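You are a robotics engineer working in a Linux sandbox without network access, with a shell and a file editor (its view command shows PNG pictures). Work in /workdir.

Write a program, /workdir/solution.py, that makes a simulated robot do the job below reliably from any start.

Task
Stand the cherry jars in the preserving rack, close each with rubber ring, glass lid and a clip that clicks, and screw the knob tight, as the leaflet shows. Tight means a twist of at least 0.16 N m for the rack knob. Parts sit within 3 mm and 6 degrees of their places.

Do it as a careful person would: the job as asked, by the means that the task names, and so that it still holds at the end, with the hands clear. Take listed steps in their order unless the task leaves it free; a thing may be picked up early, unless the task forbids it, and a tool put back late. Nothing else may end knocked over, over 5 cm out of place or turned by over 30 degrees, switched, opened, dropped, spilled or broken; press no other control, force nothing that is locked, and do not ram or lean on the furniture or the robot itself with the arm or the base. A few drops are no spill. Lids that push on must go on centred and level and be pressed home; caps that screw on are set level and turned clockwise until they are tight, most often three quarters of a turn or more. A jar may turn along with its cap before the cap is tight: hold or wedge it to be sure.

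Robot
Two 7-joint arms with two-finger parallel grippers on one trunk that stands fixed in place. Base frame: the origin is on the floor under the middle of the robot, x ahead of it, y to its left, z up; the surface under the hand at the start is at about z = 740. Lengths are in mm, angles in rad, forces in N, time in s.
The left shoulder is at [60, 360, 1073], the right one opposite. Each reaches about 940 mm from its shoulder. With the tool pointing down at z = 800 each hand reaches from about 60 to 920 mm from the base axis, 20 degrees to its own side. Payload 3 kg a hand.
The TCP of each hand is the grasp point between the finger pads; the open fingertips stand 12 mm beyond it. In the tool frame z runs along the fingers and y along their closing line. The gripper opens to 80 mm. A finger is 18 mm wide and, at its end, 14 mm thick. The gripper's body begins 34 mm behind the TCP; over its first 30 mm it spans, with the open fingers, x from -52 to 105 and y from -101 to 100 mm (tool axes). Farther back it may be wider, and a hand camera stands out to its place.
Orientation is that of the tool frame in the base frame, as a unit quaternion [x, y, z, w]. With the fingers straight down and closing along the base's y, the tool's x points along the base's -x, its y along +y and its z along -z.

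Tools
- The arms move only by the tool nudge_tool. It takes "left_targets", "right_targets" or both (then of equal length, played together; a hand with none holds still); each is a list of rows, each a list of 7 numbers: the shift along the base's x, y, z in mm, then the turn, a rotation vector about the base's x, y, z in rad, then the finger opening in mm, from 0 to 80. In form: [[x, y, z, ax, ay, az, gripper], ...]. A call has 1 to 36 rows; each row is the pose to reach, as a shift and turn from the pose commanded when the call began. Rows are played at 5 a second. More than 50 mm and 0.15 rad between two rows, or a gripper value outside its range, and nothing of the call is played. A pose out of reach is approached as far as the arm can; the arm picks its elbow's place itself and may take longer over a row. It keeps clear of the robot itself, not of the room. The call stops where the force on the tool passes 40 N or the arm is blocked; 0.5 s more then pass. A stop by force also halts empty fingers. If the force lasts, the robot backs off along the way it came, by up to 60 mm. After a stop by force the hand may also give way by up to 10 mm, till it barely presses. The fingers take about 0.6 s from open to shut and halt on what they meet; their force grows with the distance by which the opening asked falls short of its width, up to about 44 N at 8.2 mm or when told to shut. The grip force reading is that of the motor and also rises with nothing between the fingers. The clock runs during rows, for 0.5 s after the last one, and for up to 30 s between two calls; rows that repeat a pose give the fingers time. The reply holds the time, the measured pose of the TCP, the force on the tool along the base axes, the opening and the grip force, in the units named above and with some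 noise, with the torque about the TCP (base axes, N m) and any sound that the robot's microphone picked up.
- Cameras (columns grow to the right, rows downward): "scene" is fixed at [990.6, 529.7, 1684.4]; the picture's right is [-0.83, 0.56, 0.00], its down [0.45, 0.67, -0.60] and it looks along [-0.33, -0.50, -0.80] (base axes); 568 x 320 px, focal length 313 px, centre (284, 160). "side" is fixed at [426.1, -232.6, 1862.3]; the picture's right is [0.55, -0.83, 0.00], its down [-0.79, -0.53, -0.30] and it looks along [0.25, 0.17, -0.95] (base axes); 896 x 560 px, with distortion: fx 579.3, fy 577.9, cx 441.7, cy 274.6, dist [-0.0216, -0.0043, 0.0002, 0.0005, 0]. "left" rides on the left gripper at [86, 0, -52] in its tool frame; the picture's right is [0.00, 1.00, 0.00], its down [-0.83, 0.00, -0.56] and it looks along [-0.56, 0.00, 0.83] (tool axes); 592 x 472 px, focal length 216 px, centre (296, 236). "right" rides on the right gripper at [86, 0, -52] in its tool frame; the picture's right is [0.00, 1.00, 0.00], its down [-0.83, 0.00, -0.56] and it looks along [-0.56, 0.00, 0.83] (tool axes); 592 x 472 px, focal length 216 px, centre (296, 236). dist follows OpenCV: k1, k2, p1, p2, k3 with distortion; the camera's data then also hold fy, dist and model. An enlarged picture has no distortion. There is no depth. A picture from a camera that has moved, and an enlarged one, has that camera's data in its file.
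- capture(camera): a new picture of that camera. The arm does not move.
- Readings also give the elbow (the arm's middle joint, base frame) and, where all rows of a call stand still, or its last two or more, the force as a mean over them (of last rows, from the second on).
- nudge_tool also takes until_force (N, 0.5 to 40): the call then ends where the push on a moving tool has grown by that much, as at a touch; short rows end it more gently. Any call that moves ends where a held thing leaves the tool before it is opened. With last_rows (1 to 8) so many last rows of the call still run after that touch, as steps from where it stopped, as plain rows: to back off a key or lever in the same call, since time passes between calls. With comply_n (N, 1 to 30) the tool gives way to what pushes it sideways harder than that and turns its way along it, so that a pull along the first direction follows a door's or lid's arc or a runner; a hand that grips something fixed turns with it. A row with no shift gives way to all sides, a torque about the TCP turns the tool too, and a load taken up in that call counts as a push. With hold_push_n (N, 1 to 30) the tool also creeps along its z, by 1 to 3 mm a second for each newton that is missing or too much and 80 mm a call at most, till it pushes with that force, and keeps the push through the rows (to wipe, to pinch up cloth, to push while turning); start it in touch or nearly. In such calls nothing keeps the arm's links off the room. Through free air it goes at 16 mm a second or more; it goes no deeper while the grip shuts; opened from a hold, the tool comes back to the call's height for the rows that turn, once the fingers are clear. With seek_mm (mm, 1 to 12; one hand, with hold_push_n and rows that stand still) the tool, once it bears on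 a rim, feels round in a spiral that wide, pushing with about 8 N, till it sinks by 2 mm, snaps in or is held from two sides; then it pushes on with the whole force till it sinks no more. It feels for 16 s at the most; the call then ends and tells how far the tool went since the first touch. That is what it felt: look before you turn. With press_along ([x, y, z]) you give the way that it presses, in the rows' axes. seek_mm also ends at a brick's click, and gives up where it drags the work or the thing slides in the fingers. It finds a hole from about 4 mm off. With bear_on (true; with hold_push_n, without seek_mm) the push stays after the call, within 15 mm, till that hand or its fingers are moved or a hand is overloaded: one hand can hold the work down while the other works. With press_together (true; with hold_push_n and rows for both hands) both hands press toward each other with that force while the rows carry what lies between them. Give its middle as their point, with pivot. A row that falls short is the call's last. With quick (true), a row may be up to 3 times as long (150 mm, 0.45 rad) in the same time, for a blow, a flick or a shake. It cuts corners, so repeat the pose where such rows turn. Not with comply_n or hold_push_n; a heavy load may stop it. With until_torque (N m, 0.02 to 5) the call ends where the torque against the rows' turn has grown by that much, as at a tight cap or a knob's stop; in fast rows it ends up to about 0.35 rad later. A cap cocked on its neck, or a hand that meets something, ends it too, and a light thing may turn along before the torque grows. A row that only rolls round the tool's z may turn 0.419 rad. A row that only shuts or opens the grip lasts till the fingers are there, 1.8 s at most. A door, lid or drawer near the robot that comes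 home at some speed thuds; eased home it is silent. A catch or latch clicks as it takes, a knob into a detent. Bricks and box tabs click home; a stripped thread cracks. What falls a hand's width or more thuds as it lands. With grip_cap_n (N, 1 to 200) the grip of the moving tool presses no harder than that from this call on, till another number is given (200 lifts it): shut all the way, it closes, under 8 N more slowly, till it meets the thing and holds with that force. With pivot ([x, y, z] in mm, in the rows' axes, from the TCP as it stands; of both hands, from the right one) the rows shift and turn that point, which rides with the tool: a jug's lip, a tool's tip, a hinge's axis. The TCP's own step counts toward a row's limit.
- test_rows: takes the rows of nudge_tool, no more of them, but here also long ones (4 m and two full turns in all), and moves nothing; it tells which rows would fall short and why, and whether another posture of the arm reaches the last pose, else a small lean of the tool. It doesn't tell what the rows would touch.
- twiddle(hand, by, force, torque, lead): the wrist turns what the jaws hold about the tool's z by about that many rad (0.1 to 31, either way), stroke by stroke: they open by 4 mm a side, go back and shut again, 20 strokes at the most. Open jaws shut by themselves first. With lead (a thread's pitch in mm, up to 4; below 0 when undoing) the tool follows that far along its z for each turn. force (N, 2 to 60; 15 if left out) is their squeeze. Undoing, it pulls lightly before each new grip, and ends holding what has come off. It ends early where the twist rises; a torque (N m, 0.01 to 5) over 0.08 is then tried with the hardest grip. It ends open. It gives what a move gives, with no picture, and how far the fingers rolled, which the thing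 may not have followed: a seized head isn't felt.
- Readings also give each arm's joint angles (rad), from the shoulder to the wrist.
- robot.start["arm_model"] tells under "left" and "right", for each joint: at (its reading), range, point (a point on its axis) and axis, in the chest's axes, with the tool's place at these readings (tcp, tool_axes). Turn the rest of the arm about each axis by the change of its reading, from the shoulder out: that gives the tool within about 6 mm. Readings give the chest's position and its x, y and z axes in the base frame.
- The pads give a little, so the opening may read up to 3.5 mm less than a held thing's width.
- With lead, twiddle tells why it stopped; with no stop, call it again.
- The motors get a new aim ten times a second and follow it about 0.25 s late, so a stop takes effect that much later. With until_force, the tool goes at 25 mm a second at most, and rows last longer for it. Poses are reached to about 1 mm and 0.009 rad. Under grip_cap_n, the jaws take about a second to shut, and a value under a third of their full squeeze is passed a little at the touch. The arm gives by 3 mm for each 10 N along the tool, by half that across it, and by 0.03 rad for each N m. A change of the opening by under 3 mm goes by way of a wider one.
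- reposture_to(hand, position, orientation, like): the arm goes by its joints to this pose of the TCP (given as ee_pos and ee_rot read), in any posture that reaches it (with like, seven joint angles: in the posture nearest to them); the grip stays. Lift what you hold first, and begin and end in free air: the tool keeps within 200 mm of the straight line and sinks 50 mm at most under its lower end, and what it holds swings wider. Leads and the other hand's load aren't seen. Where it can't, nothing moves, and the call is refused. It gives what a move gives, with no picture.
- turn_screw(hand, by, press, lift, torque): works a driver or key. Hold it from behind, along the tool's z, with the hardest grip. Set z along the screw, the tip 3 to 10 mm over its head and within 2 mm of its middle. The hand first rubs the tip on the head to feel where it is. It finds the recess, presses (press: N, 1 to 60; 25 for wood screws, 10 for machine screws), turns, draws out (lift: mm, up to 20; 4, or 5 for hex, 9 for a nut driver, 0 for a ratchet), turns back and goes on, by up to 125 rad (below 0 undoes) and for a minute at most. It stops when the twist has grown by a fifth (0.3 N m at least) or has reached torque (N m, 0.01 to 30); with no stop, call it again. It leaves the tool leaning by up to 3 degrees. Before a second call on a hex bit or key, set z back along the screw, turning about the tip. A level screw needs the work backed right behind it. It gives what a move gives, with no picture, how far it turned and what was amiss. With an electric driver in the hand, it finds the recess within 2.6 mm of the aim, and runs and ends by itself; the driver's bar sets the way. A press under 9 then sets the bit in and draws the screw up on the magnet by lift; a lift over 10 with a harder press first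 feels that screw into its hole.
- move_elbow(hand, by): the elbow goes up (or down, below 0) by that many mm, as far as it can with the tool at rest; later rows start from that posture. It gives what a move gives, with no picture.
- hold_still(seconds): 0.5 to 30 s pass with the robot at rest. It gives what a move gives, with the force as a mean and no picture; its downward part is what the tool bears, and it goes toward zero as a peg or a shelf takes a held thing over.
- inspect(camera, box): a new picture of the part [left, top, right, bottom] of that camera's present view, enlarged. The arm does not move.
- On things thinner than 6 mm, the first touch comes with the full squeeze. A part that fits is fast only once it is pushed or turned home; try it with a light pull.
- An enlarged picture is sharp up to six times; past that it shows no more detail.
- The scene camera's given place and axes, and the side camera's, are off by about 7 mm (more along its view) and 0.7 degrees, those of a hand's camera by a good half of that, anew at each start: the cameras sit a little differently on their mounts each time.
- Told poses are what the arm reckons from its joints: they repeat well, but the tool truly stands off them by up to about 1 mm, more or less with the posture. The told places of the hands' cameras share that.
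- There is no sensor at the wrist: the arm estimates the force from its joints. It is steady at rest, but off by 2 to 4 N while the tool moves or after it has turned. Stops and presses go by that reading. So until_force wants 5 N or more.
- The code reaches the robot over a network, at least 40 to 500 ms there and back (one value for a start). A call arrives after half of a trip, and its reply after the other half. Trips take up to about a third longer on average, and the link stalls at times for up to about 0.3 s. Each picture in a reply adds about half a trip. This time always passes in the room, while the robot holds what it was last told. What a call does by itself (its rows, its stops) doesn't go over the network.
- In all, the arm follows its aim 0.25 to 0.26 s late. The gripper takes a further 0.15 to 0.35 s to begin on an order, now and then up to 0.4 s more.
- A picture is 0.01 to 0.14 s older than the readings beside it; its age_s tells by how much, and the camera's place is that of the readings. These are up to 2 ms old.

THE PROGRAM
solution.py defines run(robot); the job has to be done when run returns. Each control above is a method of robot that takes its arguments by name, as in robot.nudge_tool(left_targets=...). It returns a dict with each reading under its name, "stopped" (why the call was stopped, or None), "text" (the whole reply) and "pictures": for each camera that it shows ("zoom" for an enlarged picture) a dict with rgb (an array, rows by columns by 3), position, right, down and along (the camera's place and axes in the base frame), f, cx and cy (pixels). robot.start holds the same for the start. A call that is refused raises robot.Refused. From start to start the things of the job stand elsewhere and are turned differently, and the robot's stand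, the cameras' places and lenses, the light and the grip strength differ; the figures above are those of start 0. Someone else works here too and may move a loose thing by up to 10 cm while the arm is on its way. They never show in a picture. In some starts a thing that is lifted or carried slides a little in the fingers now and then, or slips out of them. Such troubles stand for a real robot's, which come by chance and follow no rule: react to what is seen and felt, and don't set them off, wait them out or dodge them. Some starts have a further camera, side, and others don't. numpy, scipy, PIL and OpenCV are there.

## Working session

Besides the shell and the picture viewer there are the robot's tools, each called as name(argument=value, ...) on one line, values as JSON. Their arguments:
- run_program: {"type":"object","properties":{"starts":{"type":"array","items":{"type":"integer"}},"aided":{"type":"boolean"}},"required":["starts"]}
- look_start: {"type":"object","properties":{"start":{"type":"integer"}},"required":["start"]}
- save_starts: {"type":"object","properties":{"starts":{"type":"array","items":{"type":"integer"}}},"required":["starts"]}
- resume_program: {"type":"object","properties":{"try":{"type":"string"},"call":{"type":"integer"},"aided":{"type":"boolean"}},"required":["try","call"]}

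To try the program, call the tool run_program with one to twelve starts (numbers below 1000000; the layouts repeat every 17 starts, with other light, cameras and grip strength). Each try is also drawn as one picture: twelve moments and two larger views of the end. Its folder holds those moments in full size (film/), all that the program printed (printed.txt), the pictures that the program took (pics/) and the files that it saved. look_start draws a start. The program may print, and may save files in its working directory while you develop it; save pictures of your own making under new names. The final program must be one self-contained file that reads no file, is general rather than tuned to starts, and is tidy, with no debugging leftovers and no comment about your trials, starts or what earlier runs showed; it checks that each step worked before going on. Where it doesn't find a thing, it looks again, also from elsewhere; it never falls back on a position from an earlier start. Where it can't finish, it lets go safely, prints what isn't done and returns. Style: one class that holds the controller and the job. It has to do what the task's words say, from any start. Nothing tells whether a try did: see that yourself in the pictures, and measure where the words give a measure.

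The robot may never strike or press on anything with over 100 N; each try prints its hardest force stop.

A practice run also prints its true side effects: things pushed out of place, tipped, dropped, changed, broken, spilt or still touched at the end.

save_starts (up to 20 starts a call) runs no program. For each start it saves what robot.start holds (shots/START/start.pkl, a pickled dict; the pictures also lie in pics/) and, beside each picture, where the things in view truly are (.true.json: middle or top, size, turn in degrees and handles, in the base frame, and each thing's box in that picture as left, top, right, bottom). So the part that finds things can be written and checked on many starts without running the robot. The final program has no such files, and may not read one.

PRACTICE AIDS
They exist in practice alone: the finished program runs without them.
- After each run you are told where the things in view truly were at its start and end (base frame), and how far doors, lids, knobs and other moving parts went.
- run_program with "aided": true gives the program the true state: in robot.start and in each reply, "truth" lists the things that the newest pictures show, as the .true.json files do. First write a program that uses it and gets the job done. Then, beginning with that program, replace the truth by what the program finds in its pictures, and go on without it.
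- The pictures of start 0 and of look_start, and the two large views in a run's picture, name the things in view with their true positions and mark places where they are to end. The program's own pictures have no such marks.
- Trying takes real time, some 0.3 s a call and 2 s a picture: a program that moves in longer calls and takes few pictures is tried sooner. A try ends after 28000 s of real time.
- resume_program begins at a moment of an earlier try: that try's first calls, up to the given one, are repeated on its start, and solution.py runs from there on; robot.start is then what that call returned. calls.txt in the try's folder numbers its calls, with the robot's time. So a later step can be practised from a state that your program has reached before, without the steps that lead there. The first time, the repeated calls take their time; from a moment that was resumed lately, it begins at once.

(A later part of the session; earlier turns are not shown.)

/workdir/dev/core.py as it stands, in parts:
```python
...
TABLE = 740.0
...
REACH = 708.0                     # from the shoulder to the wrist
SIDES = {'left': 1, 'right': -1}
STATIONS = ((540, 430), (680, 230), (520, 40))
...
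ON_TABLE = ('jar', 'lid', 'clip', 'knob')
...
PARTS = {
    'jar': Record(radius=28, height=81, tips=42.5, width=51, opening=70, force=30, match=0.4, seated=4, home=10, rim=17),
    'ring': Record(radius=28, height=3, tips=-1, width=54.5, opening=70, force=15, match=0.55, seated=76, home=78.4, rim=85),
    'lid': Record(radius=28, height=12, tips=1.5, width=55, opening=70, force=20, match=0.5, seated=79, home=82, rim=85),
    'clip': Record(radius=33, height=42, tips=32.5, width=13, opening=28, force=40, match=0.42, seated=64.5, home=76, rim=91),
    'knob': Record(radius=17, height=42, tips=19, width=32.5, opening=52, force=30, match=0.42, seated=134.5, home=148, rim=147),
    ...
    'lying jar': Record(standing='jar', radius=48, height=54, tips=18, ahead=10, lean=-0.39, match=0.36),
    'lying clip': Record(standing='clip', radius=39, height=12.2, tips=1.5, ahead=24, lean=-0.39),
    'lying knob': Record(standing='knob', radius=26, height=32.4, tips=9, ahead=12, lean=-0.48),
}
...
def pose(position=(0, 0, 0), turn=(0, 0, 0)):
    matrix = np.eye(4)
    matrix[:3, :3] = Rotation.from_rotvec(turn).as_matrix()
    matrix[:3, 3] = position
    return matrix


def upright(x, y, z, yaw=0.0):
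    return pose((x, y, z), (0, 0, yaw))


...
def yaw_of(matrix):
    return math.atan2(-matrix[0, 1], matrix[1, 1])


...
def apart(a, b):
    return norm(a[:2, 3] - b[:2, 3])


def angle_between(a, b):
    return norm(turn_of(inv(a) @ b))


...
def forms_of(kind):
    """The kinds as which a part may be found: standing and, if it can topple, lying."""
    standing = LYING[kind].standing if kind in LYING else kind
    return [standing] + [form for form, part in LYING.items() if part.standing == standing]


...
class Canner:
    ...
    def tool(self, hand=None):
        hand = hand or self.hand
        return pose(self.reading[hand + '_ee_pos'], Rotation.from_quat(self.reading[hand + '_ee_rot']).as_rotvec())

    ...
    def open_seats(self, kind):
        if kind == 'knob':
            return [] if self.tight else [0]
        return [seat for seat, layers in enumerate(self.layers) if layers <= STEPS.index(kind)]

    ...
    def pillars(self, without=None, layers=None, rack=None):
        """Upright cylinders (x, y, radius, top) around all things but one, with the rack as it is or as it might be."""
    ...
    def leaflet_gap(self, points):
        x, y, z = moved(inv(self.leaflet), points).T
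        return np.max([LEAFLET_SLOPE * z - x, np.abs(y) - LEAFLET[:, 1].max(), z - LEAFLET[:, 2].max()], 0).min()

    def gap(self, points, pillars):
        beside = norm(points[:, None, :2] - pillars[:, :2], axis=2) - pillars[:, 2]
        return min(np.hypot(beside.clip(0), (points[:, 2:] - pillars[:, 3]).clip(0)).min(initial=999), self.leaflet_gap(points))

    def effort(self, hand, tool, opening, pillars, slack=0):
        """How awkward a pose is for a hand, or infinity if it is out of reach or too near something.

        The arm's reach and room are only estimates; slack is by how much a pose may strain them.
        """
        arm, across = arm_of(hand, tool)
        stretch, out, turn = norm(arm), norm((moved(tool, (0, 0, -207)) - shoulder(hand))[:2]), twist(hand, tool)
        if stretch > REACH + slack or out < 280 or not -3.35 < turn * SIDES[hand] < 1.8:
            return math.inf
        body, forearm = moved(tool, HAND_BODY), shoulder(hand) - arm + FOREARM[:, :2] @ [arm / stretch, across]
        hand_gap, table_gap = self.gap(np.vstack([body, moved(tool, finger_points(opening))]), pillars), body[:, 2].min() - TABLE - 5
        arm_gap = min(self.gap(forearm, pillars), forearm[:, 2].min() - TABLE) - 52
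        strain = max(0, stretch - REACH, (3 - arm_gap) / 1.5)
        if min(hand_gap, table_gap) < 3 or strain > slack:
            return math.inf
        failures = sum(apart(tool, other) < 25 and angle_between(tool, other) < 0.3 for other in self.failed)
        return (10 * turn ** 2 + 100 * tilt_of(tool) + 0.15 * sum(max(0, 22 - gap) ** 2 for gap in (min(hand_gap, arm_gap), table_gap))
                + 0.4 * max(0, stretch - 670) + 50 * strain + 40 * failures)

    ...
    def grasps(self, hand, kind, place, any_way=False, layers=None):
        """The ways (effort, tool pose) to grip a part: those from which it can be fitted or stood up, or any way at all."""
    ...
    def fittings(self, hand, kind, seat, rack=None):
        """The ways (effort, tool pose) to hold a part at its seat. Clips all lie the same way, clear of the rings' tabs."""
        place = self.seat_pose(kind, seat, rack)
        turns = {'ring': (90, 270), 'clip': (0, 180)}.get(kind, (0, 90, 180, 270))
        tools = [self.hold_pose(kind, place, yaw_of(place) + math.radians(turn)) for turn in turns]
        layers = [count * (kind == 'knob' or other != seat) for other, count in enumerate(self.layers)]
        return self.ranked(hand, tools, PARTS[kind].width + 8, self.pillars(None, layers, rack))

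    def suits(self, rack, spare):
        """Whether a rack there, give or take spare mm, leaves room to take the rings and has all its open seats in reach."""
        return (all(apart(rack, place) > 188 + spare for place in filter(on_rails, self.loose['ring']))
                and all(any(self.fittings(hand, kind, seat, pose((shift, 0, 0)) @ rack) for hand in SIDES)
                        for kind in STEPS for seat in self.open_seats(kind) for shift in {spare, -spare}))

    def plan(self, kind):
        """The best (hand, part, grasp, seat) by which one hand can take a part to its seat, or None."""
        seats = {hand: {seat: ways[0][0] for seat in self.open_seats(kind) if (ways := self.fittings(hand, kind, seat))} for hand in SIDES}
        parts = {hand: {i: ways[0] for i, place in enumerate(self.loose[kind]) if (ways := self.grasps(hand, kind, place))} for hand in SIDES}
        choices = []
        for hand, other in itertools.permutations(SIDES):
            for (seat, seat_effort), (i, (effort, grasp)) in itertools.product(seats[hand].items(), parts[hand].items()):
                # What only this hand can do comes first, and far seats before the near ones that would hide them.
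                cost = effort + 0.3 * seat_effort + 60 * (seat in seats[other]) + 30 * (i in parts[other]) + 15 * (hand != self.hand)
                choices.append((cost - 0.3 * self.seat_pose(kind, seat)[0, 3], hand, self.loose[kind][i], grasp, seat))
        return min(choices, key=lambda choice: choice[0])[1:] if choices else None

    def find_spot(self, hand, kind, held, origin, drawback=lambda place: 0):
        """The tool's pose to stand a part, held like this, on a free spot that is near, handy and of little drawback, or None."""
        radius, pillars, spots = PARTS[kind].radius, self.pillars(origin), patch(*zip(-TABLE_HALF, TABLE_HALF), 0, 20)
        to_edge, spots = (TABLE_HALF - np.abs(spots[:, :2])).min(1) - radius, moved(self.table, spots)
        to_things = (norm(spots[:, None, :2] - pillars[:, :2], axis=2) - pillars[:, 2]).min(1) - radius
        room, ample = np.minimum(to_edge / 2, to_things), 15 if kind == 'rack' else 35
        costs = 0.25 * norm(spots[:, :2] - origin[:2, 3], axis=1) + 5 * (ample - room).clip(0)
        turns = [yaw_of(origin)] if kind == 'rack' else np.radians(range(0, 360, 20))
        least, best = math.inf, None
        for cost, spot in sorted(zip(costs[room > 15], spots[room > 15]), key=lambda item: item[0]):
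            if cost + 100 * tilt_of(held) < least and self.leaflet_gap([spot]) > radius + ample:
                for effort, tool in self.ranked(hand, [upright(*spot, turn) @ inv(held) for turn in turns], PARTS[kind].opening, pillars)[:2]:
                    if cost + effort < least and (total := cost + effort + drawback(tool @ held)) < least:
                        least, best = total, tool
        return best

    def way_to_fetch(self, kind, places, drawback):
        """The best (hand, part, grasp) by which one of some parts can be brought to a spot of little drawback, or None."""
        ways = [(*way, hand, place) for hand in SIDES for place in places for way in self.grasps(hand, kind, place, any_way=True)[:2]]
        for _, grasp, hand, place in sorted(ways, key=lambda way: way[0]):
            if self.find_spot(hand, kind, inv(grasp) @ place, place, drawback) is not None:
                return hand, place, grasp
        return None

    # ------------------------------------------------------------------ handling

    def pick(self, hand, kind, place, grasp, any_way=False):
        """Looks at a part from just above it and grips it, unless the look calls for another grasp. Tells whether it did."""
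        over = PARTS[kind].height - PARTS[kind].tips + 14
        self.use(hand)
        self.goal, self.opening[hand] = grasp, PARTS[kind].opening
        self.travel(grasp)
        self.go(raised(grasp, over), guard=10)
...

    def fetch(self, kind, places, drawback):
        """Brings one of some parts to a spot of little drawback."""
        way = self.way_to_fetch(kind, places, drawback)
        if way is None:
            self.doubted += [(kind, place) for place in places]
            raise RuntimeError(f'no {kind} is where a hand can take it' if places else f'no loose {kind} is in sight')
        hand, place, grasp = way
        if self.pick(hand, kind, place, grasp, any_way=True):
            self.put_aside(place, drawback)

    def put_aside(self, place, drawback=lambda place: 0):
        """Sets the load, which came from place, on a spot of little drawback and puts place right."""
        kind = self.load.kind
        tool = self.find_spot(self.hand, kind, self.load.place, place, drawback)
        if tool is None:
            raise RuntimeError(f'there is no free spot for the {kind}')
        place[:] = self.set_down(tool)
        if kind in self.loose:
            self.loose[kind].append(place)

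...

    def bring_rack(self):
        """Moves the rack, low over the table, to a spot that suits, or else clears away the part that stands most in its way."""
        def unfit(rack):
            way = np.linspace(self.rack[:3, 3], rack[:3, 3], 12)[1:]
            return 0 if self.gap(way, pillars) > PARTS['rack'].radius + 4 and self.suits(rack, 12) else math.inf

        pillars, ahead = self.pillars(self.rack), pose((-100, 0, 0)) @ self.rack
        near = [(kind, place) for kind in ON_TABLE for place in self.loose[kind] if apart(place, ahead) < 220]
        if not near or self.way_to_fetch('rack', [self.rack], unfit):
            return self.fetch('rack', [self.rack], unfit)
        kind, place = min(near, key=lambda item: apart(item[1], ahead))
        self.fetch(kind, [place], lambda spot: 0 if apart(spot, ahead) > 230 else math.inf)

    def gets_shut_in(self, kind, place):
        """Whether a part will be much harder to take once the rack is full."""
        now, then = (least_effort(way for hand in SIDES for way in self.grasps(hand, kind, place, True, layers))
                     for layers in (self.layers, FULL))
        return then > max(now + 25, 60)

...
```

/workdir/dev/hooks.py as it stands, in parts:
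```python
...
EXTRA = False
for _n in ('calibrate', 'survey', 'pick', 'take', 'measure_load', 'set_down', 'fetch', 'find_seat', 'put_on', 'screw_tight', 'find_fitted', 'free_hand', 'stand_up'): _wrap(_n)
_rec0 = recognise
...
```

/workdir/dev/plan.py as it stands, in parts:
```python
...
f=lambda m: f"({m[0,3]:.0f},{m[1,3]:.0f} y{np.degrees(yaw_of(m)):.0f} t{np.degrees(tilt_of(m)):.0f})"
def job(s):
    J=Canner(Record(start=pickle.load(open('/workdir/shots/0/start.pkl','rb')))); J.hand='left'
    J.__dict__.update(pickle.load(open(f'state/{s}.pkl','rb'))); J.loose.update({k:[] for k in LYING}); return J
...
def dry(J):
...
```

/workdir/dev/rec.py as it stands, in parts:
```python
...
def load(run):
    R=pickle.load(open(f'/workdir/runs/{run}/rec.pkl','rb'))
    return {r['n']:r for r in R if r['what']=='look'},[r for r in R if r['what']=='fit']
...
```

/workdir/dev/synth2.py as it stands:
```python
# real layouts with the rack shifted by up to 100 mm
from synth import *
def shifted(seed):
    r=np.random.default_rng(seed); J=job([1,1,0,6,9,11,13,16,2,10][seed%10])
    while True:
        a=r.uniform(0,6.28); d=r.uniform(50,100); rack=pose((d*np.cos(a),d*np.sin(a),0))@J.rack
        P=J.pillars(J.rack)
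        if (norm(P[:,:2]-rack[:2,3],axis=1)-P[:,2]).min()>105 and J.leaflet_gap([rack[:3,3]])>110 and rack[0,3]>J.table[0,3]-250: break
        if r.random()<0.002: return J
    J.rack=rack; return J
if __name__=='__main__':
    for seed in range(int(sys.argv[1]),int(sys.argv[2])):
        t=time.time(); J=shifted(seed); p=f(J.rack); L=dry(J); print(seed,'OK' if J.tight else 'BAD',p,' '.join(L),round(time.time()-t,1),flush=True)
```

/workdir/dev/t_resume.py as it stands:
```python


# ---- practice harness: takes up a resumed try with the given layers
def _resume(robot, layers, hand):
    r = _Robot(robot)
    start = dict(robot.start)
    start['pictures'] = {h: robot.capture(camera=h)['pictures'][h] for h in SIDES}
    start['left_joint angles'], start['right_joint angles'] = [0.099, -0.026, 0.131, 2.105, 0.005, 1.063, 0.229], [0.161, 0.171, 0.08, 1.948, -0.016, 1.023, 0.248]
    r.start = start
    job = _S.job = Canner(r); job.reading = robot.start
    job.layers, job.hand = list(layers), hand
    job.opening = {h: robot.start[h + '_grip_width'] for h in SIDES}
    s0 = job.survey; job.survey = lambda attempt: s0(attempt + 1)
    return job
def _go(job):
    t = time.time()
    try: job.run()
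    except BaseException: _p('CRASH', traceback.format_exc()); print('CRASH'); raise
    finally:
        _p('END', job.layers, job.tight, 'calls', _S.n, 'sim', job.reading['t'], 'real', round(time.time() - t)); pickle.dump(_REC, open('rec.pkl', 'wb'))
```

View /workdir/dev/m.png

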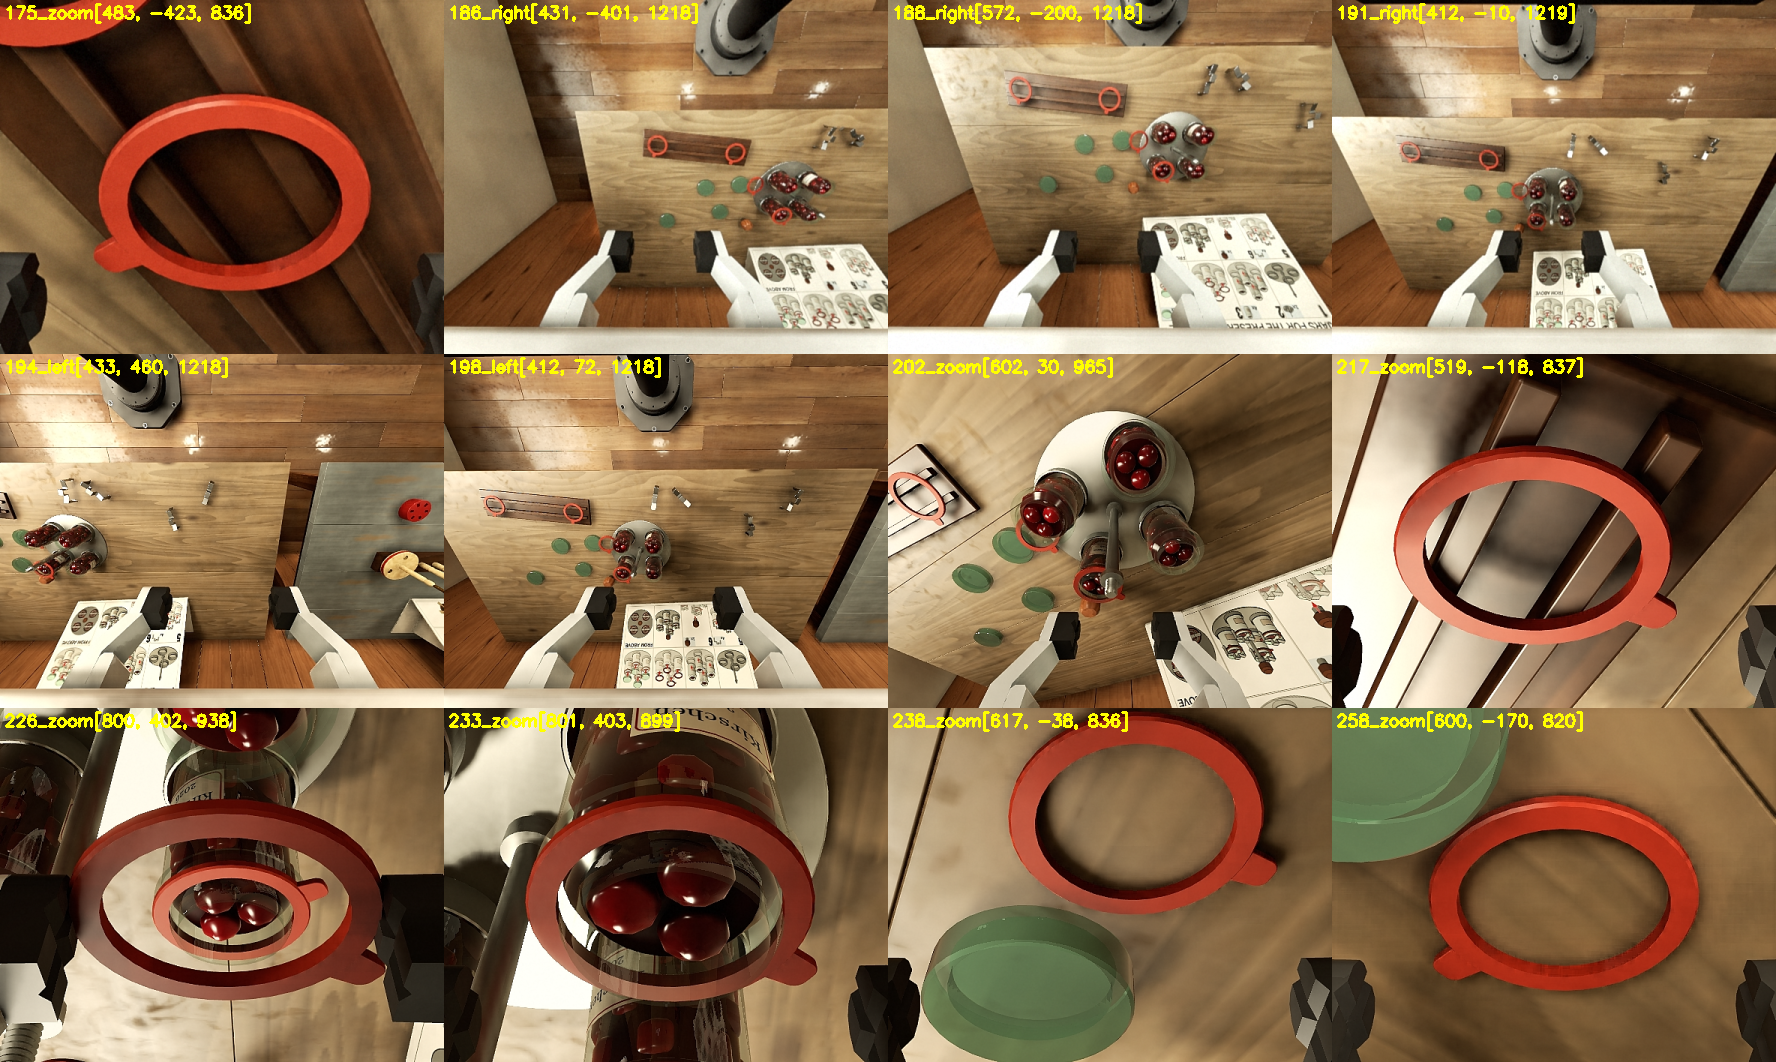

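```bash
cd /workdir/dev; python3 - <<'E'
s=open('job.py').read()
def cut(a,b,new):
    global s
    i=s.index(a); s=s[:i]+new+s[s.index(b,i):]
cut("    def way_to_fetch(self","    # ------------------------------------------------------------------ handling","")
cut("    def suits(self","    def plan(self",'''    def suits(self, rack, spare, shunned=()):
        """Whether a rack there, give or take spare mm, has its open seats in reach and keeps off the rings and other shunned places."""
        shunned = [*shunned, *filter(on_rails, [] if any(self.layers) else self.loose['ring'])]
        return (all(apart(rack, place) > RACK_ROOM + spare for place in shunned)
                and all(any(self.fittings(hand, kind, seat, pose((shift, 0, 0)) @ rack) for hand in SIDES)
                        for kind in STEPS for seat in self.open_seats(kind) for shift in {spare, -spare}))

''')
cut("    def fetch(self","    def put_aside(self",'''    def relocate(self, kind, places, drawback):
        """Takes one of some parts to a spot of little drawback. Tells whether there was a way to try that."""
        ways = [(*way, hand, place) for hand in SIDES for place in places for way in self.grasps(hand, kind, place, any_way=True)[:2]]
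        for _, grasp, hand, place in sorted(ways, key=lambda way: way[0]):
            if self.find_spot(hand, kind, inv(grasp) @ place, place, drawback) is not None:
                if self.pick(hand, kind, place, grasp, any_way=True):
                    self.put_aside(place, drawback)
                return True
        return False

    def shift_rack(self, shunned=()):
        """Takes the rack, low over the table and so past all things, to a spot that suits. Tells whether there was one."""
        def drawback(rack):
            gaps = beside(np.linspace(self.rack[:3, 3], rack[:3, 3], 12), self.pillars(self.rack))
            passes = (gaps >= np.minimum(gaps[0], PARTS['rack'].radius + 4)).all()
            return 0 if passes and self.suits(rack, 12, shunned) else math.inf

        return self.relocate('rack', [self.rack], drawback)

    def fetch(self, kind, places, drawback):
        """Brings one of some parts to a spot of little drawback, or else moves the rack away from one that it hems in."""
        hemmed = [place for place in places if apart(place, self.rack) < RACK_ROOM]
        if not (self.relocate(kind, places, drawback) or any(self.shift_rack([place]) for place in hemmed)):
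            self.doubted += [(kind, place) for place in places]
            raise RuntimeError(f'no {kind} is where a hand can take it' if places else f'no loose {kind} is in sight')

''')
cut("    def bring_rack(self","    def gets_shut_in(self",'''    def bring_rack(self):
        """Moves the rack to a spot that suits, or else clears away the part that stands most in its way."""
        if self.shift_rack():
            return
        ahead = pose((-100, 0, 0)) @ self.rack
        near = [(kind, place) for kind in ON_TABLE for place in self.loose[kind] if apart(place, ahead) < 220]
        if not near:
            raise RuntimeError('the rack cannot be brought into reach')
        kind, place = min(near, key=lambda item: apart(item[1], ahead))
        self.fetch(kind, [place], lambda spot: 0 if apart(spot, ahead) > 230 else math.inf)

''')
cut("        beside = norm(points","\n    def effort(self",'''        gaps = np.hypot(beside(points, pillars).clip(0), (points[:, 2:] - pillars[:, 3]).clip(0))
        return min(gaps.min(initial=999), self.leaflet_gap(points))
''')
s=s.replace("(norm(spots[:, None, :2] - pillars[:, :2], axis=2) - pillars[:, 2]).min(1) - radius","beside(spots, pillars).min(1, initial=999) - radius")
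open('job.py','w').write(s)
h=open('head.py').read()
h=h.replace("SIDES = {","RACK_ROOM = 188.0                 # from the middle of a full rack to where a hand fits beside it\nSIDES = {",1)
h=h.replace("def angle_between(",'''def beside(points, pillars):
    """The level distance of each point from each upright cylinder (x, y, radius, top)."""
    return norm(points[:, None, :2] - pillars[:, :2], axis=2) - pillars[:, 2]


def angle_between(''',1)
open('head.py','w').write(h)
E
cat head.py job.py > core.py; sed -i "s/'fetch', 'find_seat'/'fetch', 'shift_rack', 'find_seat'/" hooks.py
cat > mc2.py <<'E'
# a part fallen next to the loaded rack
from plan import *
def case(seed):
    r=np.random.default_rng(seed); J=job(r.integers(17)); kind=['ring','lid','lying clip','lying knob','clip'][seed%5]; k=forms_of(kind)[0]; n=STEPS.index(k)
    if not J.suits(J.rack,0): J.rack[:2,3]=(720,-59); J.loose['lid']=[p for p in J.loose['lid'] if apart(p,J.rack)>140]+[upright(560,200,TABLE)]
    J.layers=[4]*4 if k=='knob' else [n+1]*3+[n]
    for e in STEPS[:n+1]: J.loose[e]=[]
    for _ in range(300):
        a=r.uniform(0,6.28); d=r.uniform(112,150); p=upright(*(J.rack[:2,3]+d*np.array([np.cos(a),np.sin(a)])),TABLE,r.uniform(-3.14,3.14))
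        if beside(p[None,:3,3],J.pillars(J.rack)).min()>30 and J.leaflet_gap([p[:3,3]])>25: break
    J.loose[kind]=[p]; return J,kind,p
if __name__=='__main__':
  for seed in range(int(sys.argv[1]),int(sys.argv[2])):
    t=time.time(); J,kind,p=case(seed); q=f(p)+f(J.rack); L=dry(J); print(seed,'OK' if J.tight else 'BAD',kind,q,' '.join(L),round(time.time()-t,1),flush=True)
E
(OMP_NUM_THREADS=1 timeout 500 python3 mc2.py 0 60 > sy0.txt & (OMP_NUM_THREADS=1 python3 plan.py 0 1 9 13; python3 synth.py 155 156; python3 synth.py 42 43; python3 synth2.py 53 54) > sy1.txt; wait); cut -c1-150 sy1.txt; grep -c FAIL sy1.txt; wc -l sy0.txt; grep 'BAD\|\[rack' sy0.txt | cut -c1-190
```

```text
0 lc[clip (840,158 y-27 t7)->(717,270 y10 t7)] lj0 lj3 lj1 lj2 lr0 rr3 rr2 rr1 rl3 rl1 rl[lid (850,-318 y-0 t7)->(817,-330 y-0 t7)] rl2 rl<108>[lid (8
1 rl[lid (624,8 y30 t0)->(560,121 y50 t0)] rr[rack (808,-68 y20 t7)->(720,-59 y20 t7)] rj3 rj2 lj0 lj<55>[jar (911,295 y-0 t25)->(818,301 y-0 t25)] lj
9 rl<45>[lid (836,-181 y-20 t7)->(728,-408 y0 t7)] rj3 lj0 lj1 lj[jar (872,135 y-20 t17)->(787,152 y-20 t17)] lj2 rr3 rr0 rr2 rr1 rl3 rl0 rl1 rl[lid (
13 lj0 lj3 lj2 lj1 rr3 rr0 rr1 lr2 rl3 rl0 rl1 rl2 lc0 lc3 lc1 lc[clip (498,38 y-10 t0)->(566,132 y-20 t0)] rc2 rk<60>[knob (814,-75 y30 t7)->(805,-16
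155 OK rk[knob (708,-166 y42 t0)->(737,-326 y0 t0)] rr[rack (835,-83 y20 t13)->(716,-47 y20 t13)] rj3 lj0 lj1 lj[jar (697,123 y-30 t0)->(637,134 y-25 
42 OK rr[rack (822,-64 y20 t7)->(697,-22 y20 t7)] lj0 lj2 lj1 lj[jar (772,311 y-40 t0)->(577,239 y-26 t0)] rj3 rr3 rr0 rr2 lr1 rl3 rl0 rl2 rl<63>[lid 
53 OK (628,-152 y-0 t0) rr[rack (628,-152 y20 t0)->(679,-150 y20 t0)] rj3 rj0 rj2 lj1 rr3 rr0 rr2 lr1 rl3 rl0 rl2 rl1 rc3 rc0 rc2 lc1 rk0 8.0
0
60 sy0.txt
0 OK ring (521,136 y-174 t0)(534,23 y15 t0) rr[rack (534,23 y40 t0)->(439,-50 y40 t0)] rr3 rl3 rl0 rl2 rl1 lc3 lc0 lc2 lc1 lk0 1.1
2 OK lying clip (492,160 y-147 t0)(534,23 y15 t0) rr[rack (534,23 y40 t0)->(559,-30 y40 t0)] rl<94>[clip (470,145 y33 t22)->(473,157 y130 t68)] lc3 lk0 0.8
5 OK ring (705,-133 y-77 t0)(659,-10 y12 t0) rr[rack (659,-10 y30 t0)->(639,59 y30 t0)] rr3 rl3 rl0 rl2 rl1 lc3 lc0 lc2 lc1 rk0 1.0
6 OK lid (539,2 y-45 t0)(609,-103 y-1 t0) rr[rack (609,-103 y30 t0)->(659,-169 y30 t0)] rl3 rc0 rc3 rc2 lc1 rk0 1.1
8 OK lying knob (745,29 y104 t0)(622,39 y0 t0) lr[rack (622,39 y-30 t0)->(538,38 y-30 t0)] ll<101>[knob (742,43 y-76 t28)->(720,44 y70 t62)] lk0 1.2
12 OK lying clip (729,-189 y-115 t0)(617,-150 y-0 t0) rr[rack (617,-150 y20 t0)->(538,-118 y20 t0)] rl<81>[clip (718,-213 y65 t22)->(721,-226 y-70 t68)] rc3 rk0 0.8
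15 OK ring (546,-46 y-164 t0)(496,69 y8 t0) lr[rack (496,69 y-30 t0)->(459,140 y-30 t0)] lr3 rl3 rl0 rl2 rl1 lc3 lc0 lc2 lc[clip (342,251 y-52 t0)->(379,300 y-40 t0)] lc1 rk0 1.2
16 OK lid (579,-43 y-55 t0)(683,-92 y-1 t0) rr[rack (683,-92 y20 t0)->(748,-168 y20 t0)] rl3 rc3 rc0 lc[clip (520,300 y1 t0)->(548,212 y-20 t0)] rc1 lc[clip (485,399 y46 t0)->(548,212 y-10 t
17 OK lying clip (692,152 y-47 t0)(622,39 y0 t0) lr[rack (622,39 y-30 t0)->(578,-22 y-30 t0)] ll[lying clip (709,134 y-47 t0)->(676,173 y40 t0)] ll<110>[clip (678,175 y-140 t22)->(664,165 y5
20 OK ring (382,97 y8 t0)(496,69 y8 t0) lr[rack (496,69 y-30 t0)->(579,140 y-30 t0)] lr3 rl3 rl0 rl2 rl1 lc3 lc0 lc2 lc1 rk0 1.1
26 OK lid (546,137 y77 t0)(534,23 y15 t0) rr[rack (534,23 y40 t0)->(539,-70 y40 t0)] rl3 lc3 lc0 lc2 lc1 lk0 1.1
27 OK lying clip (652,118 y-63 t0)(698,10 y-2 t0) rr[rack (698,10 y30 t0)->(738,-70 y30 t0)] ll[lying clip (663,96 y-63 t0)->(616,135 y-40 t0)] rl<99>[clip (618,133 y140 t22)->(590,155 y150 
30 BAD ring (616,-9 y33 t0)(720,-59 y24 t0) FAIL no ring is where a hand can take it 0.7
31 OK lid (809,-35 y-10 t0)(683,-92 y-1 t0) rr[rack (683,-92 y20 t0)->(628,-128 y20 t0)] rl[lid (807,-35 y-10 t13)->(787,-69 y40 t13)] rl3 rc3 lc0 lc1 lc2 rk[knob (852,-259 y-0 t7)->(808,-26
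32 OK lying clip (421,-32 y-64 t0)(534,23 y15 t0) rr[rack (534,23 y40 t0)->(599,70 y40 t0)] rl<82>[clip (432,-56 y116 t22)->(399,-21 y90 t68)] rc3 rk0 0.6
37 OK lying clip (388,-178 y73 t0)(448,-80 y-13 t0) lr[rack (448,-80 y-50 t0)->(507,-10 y-50 t0)] rl[lying clip (395,-155 y73 t0)->(550,-218 y-20 t0)] rl<127>[clip (552,-219 y160 t22)->(536,
43 OK lying knob (665,-140 y122 t0)(556,-171 y2 t0) rr[rack (556,-171 y20 t0)->(468,-97 y20 t0)] ll[lying knob (658,-130 y-58 t0)->(666,-125 y-80 t0)] ll<92>[knob (666,-122 y-80 t28)->(633,-
48 OK lying knob (340,-155 y70 t0)(448,-80 y-13 t0) lr[rack (448,-80 y-50 t0)->(507,-30 y-50 t0)] rl[lying knob (344,-143 y70 t0)->(433,140 y60 t0)] ll<108>[knob (434,143 y-120 t28)->(433,15
53 OK lying knob (597,-83 y156 t0)(622,39 y0 t0) lr[rack (622,39 y-30 t0)->(618,118 y-30 t0)] ll[lying knob (586,-78 y-24 t0)->(607,-98 y-20 t0)] ll<85>[knob (604,-97 y-20 t28)->(614,-87 y-1
55 OK ring (751,-139 y-97 t0)(668,-51 y-0 t0) rr[rack (668,-51 y30 t0)->(629,21 y30 t0)] rr3 rl3 rl0 rl2 rl[lid (824,-154 y20 t7)->(788,-179 y20 t7)] rl1 lc0 lc3 lc1 lc<45>[clip (879,180 y-3
58 OK lying knob (644,-254 y-105 t0)(556,-171 y2 t0) rr[rack (556,-171 y20 t0)->(488,-117 y20 t0)] rl<97>[knob (640,-268 y75 t28)->(653,-262 y-50 t62)] rk0 1.0
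```

```bash
cd /workdir/dev; B=$(python3 -c "
import pickle;from core import *
print([(round(float(b[0,3]),1),round(float(b[1,3]),1),756,round(yaw_of(b),3)) for b in pickle.load(open('state/13.pkl','rb'))['board']])"); (cat core.py hooks.py t_resume.py; cat <<E
def run(robot):
    job = _resume(robot, [1, 1, 1, 2], 'right'); job.board = [upright(*b) for b in $B]
    install = job.install
    def install2(kind, seat):
        if kind == 'knob' and not job.__dict__.get('shifted'):
            job.shifted = True
            job.put_aside(job.tool() @ job.load.place)
            print('closed rack shifted', job.shift_rack([pose((120, 0, 0)) @ job.rack]))
            raise RuntimeError('practice')
        install(kind, seat)
    job.install = install2
    _go(job)
E
) > ../solution.py; tail -12 ../solution.py | head -3 | cut -c1-220
```

```text
def run(robot):
    job = _resume(robot, [1, 1, 1, 2], 'right'); job.board = [upright(*b) for b in [(527.1, -349.6, 756, 3.041), (534.7, -275.0, 756, 3.041), (519.6, -424.0, 756, 3.041), (542.2, -200.4, 756, 3.041)]]
    install = job.install
```

resume_program(try="025_start98", call=152)

```text
start 98: the program ran to its end; ended at 1508 s after 413 calls; force stops 0; side effects: none; picture: runs/026_start98/film.png
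truly, at the start (base frame, mm): preserving rack middle [673.0, -14.0, 813.0], turned -92.0 degrees; small cherry jar middle [749.0, 201.0, 780.0], turned -64.0 degrees; rubber jar ring middle [547.0, -203.0, 757.0], turned -16.0 degrees; glass jar lid middle [660.0, -275.0, 746.0], turned 63.0 degrees; small cherry jar middle [701.0, 321.0, 780.0], turned 150.0 degrees; rubber jar ring middle [539.0, -276.0, 757.0], turned 4.0 degrees; glass jar lid middle [751.0, -218.0, 746.0], turned -66.0 degrees; small cherry jar middle [653.0, 151.0, 780.0], turned -53.0 degrees; rubber jar ring middle [532.0, -351.0, 757.0], turned -1.0 degrees; glass jar lid middle [649.0, -166.0, 746.0], turned -91.0 degrees; small cherry jar middle [543.0, 189.0, 780.0], turned 91.0 degrees; rubber jar ring middle [524.0, -427.0, 757.0], turned -21.0 degrees; glass jar lid middle [787.0, -399.0, 746.0], turned 14.0 degrees; spring clip middle [584.0, 318.0, 761.0], turned 14.0 degrees; spring clip middle [500.0, 114.0, 761.0], turned 46.0 degrees; spring clip middle [501.0, 39.0, 761.0], turned 170.0 degrees
truly, at the end (base frame, mm): preserving rack middle [635.0, 80.0, 813.0], turned -94.0 degrees; small cherry jar middle [678.0, 30.0, 784.0], turned -137.0 degrees; rubber jar ring middle [597.0, 126.0, 817.0], turned -30.0 degrees; glass jar lid middle [593.0, 127.0, 825.0], turned 50.0 degrees; small cherry jar middle [685.0, 122.0, 784.0], turned 155.0 degrees; rubber jar ring middle [682.0, 33.0, 817.0], turned 23.0 degrees; glass jar lid middle [685.0, 122.0, 825.0], turned -28.0 degrees; small cherry jar middle [593.0, 128.0, 784.0], turned -36.0 degrees; rubber jar ring middle [590.0, 35.0, 817.0], turned -42.0 degrees; glass jar lid middle [678.0, 30.0, 825.0], turned -114.0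 degrees; small cherry jar middle [587.0, 38.0, 784.0], turned 67.0 degrees; rubber jar ring middle [682.0, 125.0, 817.0], turned 140.0 degrees; glass jar lid middle [586.0, 37.0, 825.0], turned 10.0 degrees; spring clip middle [678.0, 30.0, 826.0], turned 86.0 degrees; spring clip middle [593.0, 128.0, 826.0], turned 87.0 degrees; spring clip middle [587.0, 38.0, 826.0], turned 87.0 degrees
setback 69 the ring is not where it was seen
setback 87 the ring is not where it was seen
setback 105 the ring is not where it was seen
setback 135 the ring is not where it was seen
setback 370 the right hand did not get to its goal: stopped in row 4 (right hand): the force on the tool changed by as muc
```

```bash
cd /workdir/runs/026_start98; F='fit survey\|nudge.* 11[45][0-9]\.\|^   \(jar\|lid\|clip\|knob\)\|^free_hand\|^survey\|  table\|fit pick lying\|fit calib\|^calib'; n=$(grep -n 'SETBACK 135' log.txt | cut -d: -f1); head -$((n+45)) log.txt | grep -v "$F" | grep -v nudge | cut -c1-170; echo ......; n=$(grep -n 'SETBACK 370' log.txt | cut -d: -f1); sed -n "$((n-14)),\$p" log.txt | grep -v "$F" | cut -c1-190 | head -50
```

```text
   ring [ 545.4 -201.9  756. ] y-15.0 t0.0 [ 649.9 -118.4  756. ] y-5.0 t0.0 [ 521.8 -425.3  756. ] y-21.0 t0.0
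pick right ring [ 521.8 -425.3  756. ] y-21.0 t0.0 [ 521.8 -425.3  767. ] y-75.3 t0.0
  fit pick ring_outline [28] q0.71 [ 519.3 -423.9  756.3] y-21.0 t0.0 d [-2.86  0.37  0.31] [-0. -0. -0.]
take ring [ 519.3 -423.9  756.3] y-20.0 t0.0 [ 519.3 -423.9  767.3] y-74.8 t0.0
put_on ring 0
measure_load
  fit measure_load ring_outline [37] q0.81 [723.4  30.6 875.5] y143.7 t0.6 d [ 0.53 -0.46 -0.36] [-0.53 -0.14 -0.04]
find_seat ring 0
  fit find_seat jar_outline [38] q0.54 [721.6  30.3 744.5] y-1.2 t0.0 d [-1.7  -0.01  0.54] [ 0.  0. -0.]
find_fitted ring 0
  fit find_fitted ring_outline [44] q0.84 [722.1  30.5 816.2] y178.5 t0.6 d [-0.43 -0.19 -0.32] [-0.61 -0.1  -0.  ]
pick left ring [ 545.4 -201.9  756. ] y-15.0 t0.0 [ 545.4 -201.9  767. ] y-72.3 t0.0
  fit pick ring_outline [49] q0.82 [ 541.8 -200.4  756. ] y-15.0 t0.0 d [-3.93  0.5  -0.03] [-0.  0. -0.]
take ring [ 541.8 -200.4  756. ] y-14.0 t0.0 [ 541.8 -200.4  767. ] y-71.8 t0.0
put_on ring 1
measure_load
  fit measure_load ring_outline [57] q0.85 [629.3  31.8 875.8] y-33.4 t0.8 d [ 0.62 -0.62  0.13] [ 0.44 -1.03  0.01]
find_seat ring 1
  fit find_seat jar_outline [58] q0.56 [628.8  33.7 743.8] y-1.2 t0.0 d [-0.98  1.5  -0.15] [-0.  0.  0.]
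find_fitted ring 1
  fit find_fitted ring_outline [64] q0.87 [628.7  34.3 815.9] y-1.3 t0.3 d [-0.05  0.55  0.09] [-0.22  0.21 -0.  ]
fetch ring
pick right ring [ 649.9 -118.4  756. ] y-5.0 t0.0 [ 651.3 -121.7  768.8] y-67.3 t37.2
  fit pick ring_outline [69] q0.46 [ 648.4 -118.2  752.2] y-5.0 t0.0 d [-1.55  0.07 -3.76] [-0. -0.  0.]
SETBACK 69 the ring is not where it was seen
   ring [ 650.7 -118.8  756. ] y-7.0 t0.0
fetch ring
pick right ring [ 650.7 -118.8  756. ] y-7.0 t0.0 [ 652.  -122.2  768.8] y-68.3 t37.2
  fit pick ring_outline [87] q0.47 [ 648.5 -118.2  751.9] y-7.0 t0.0 d [-2.24  0.27 -4.11] [-0. -0.  0.]
SETBACK 87 the ring is not where it was seen
   ring [ 650.6 -118.7  756. ] y-5.0 t0.0
fetch ring
pick right ring [ 650.6 -118.7  756. ] y-5.0 t0.0 [ 652.  -122.   768.8] y-67.3 t37.2
  fit pick ring_outline [105] q0.45 [ 647.1 -117.8  754.4] y-5.0 t0.0 d [-3.57  0.63 -1.56] [ 0. -0. -0.]
SETBACK 105 the ring is not where it was seen
   ring [ 649.5 -118.8  756. ] y-5.0 t0.0
fetch ring
shift_rack
pick right rack [675.4 -14.8 740. ] y-2.4 t0.0 [675.4 -14.8 864. ] y30.0 t0.0
  fit pick rack_outline [123] q0.58 [674.7 -14.  739.1] y-2.1 t0.0 d [-0.69  0.79 -0.86] [0.   0.   0.31]
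take rack [674.7 -14.  739.1] y-2.1 t0.0 [674.7 -14.  863.1] y30.0 t0.0
set_down [669.3  89.1 864.6] y30.5 t0.1
pick right ring [ 649.5 -118.8  756. ] y-5.0 t0.0 [ 649.5 -118.8  767. ] y56.5 t0.0
  fit pick ring_outline [135] q0.34 [ 639.4 -119.6  756.2] y-5.0 t0.0 d [-9.96 -1.73  0.2 ] [-0.  0.  0.]
SETBACK 135 the ring is not where it was seen
......
    361 nudge 1222.5 r [769.3, -130.2, 926.9] F [-0.8, -0.7, 0.0] w 42.3 0.0 J0.2 
shift_rack
pick right rack [668.6  87.9 740.3] y-1.3 t0.0 [668.6  87.9 864.3] y40.0 t0.0
    362 nudge 1224.8 r [668.5, 88.1, 926.7] F [-1.9, 0.0, 0.0] w 40.3 0.1 J0.4 
    363 nudge 1226.2 r [668.6, 87.9, 913.9] F [0.3, 0.2, 0.0] w 40.3 0.1 J0.4 
  fit pick rack_outline [364] q0.52 [669.6  89.1 739.2] y-1.9 t0.0 d [ 0.97  1.29 -1.1 ] [ 0.   -0.   -0.56]
take rack [669.6  89.1 739.2] y-1.9 t0.0 [669.6  89.1 863.2] y40.0 t0.0
    365 nudge 1228.9 r [669.2, 88.6, 911.7] F [0.2, 0.7, 0.4] w 40.3 0.1 J0.4 
    366 nudge 1229.8 r [670.1, 89.1, 902.9] F [1.0, 1.6, 0.1] w 40.3 0.1 J0.4 
    367 nudge 1232.6 r [669.7, 88.8, 862.7] F [-0.4, 0.1, 0.7] w 40.3 0.1 J0.4 
    368 nudge 1234.0 r [669.4, 89.2, 862.8] F [-0.2, 0.3, 0.3] w 9.6 41.0 J0.4 
set_down [588.9  69.5 863.6] y40.5 t0.3
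    369 nudge 1235.3 r [668.6, 88.4, 862.8] F [2.3, 1.7, -15.6] w 9.6 41.6 J0.4 
    370 nudge 1237.6 r [636.3, 81.2, 873.2] F [-0.9, -1.7, -25.3] w 9.6 41.0 J0.4 stopped in row 4 (right hand): the force on the tool changed by as much as was asked; the commanded pose now
SETBACK 370 the right hand did not get to its goal: stopped in row 4 (right hand): the force on the tool changed by as much as was asked; the commanded pose now lies on the row's line, as fa
    371 nudge 1240.2 r [636.1, 81.0, 863.3] F [0.9, 1.3, -15.0] w 9.6 40.8 J0.4 
    372 nudge 1242.6 r [635.9, 80.7, 863.5] F [0.0, 1.2, 0.2] w 39.7 0.1 J0.4 
    373 nudge 1243.9 r [635.9, 81.3, 924.5] F [-0.1, 0.7, -0.5] w 39.7 0.0 J0.4 
   ring
pick right knob [ 771.4 -131.7  740. ] y0.0 t0.0 [ 771.4 -131.7  771. ] y0.0 t0.0
    388 nudge 1282.5 r [770.3, -131.0, 926.2] F [1.4, -0.1, -0.5] w 51.6 0.1 J0.6 
    389 nudge 1288.0 r [771.7, -132.2, 807.9] F [-1.6, 1.6, 1.3] w 51.6 0.0 J0.5 
  fit pick knob_outline [390] q0.55 [ 769.3 -130.5  739.8] y19.4 t0.0 d [-2.09  1.19 -0.21] [ 0.   -0.   19.38]
take knob [ 769.3 -130.5  739.8] y19.4 t0.0 [ 769.3 -130.5  770.8] y19.4 t0.0
    391 nudge 1291.4 r [769.6, -130.4, 808.1] F [-0.8, 0.2, 0.3] w 51.6 0.0 J0.4 
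    392 nudge 1292.3 r [769.2, -130.5, 797.4] F [-0.2, 0.8, 0.1] w 51.6 0.1 J0.4 
    393 nudge 1295.1 r [769.4, -130.6, 770.6] F [-1.0, 0.4, 0.6] w 51.6 0.1 J0.4 
    394 nudge 1298.2 r [769.2, -130.5, 771.0] F [-1.1, -0.2, 0.1] w 32.5 23.3 J0.4 
put_on knob 0
    395 nudge 1300.2 r [769.0, -130.5, 946.2] F [-1.4, 0.3, -1.3] w 32.5 23.2 J0.4 
    396 nudge 1303.3 r [636.0, 79.0, 959.8] F [-0.1, 0.0, -1.7] w 32.5 23.2 J0.8 
    397 nudge 1305.4 r [635.8, 79.1, 942.7] F [-0.1, -1.7, 1.2] w 32.5 22.9 J0.8 
measure_load
  fit measure_load knob_outline [398] q0.68 [636.   78.7 911.3] y-4.5 t0.1 d [0.13 0.17 0.02] [-0.03 -0.16  0.25]
find_seat knob 0
  fit find_seat stud_outline [399] q0.62 [635.9  80.2 740.1] y-4.2 t0.0 d [-0.06  0.98  0.08] [-0. -0. -0.]
    400 nudge 1307.8 r [636.7, 79.8, 932.3] F [-1.2, 0.1, -1.0] w 32.5 23.1 J0.8 
    401 nudge 1308.9 r [635.3, 80.0, 923.5] F [0.2, 0.3, -0.4] w 32.5 22.6 J0.8 
    402 nudge 1310.7 r [635.4, 80.6, 913.8] F [0.8, -0.3, 1.1] w 32.5 22.7 J0.8 stopped in row 6 (right hand): the force on the tool changed by as much as was asked; the commanded pose now l
screw_tight
    403 twidd 1379.3 r [635.5, 79.6, 910.7] F [0.6, -3.1, -1.9] w 50.5 0.1 J1.0  fingers rolled: 16.93 strokes: 6
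    404 twidd 1448.1 r [635.3, 80.7, 907.1] F [-0.2, -2.5, -0.8] w 50.5 0.1 J0.9  fingers rolled: 15.708 strokes: 6
    405 twidd 1496.8 r [635.3, 81.2, 904.9] F [-0.3, 4.0, 1.6] w 50.2 0.1 J-0.0 the twist at the wrist rose to the torque asked for fingers rolled: 4.992 strokes: 5
find_fitted knob 0
    406 nudge 1499.2 r [635.4, 79.7, 947.0] F [0.4, -0.5, -0.6] w 50.2 0.2 J-0.1 
  fit find_fitted knob_outline [407] q0.62 [635.7  80.4 875.5] y-179.7 t0.0 d [ 0.15 -0.29  0.92] [ -0.    0.  -17.2]
    408 nudge 1502.2 r [635.2, 79.7, 1046.5] F [0.1, -0.3, 1.1] w 50.2 0.1 J-0.1 
END [4, 4, 4, 4] True calls 411 sim 1508.1 real 1584
```

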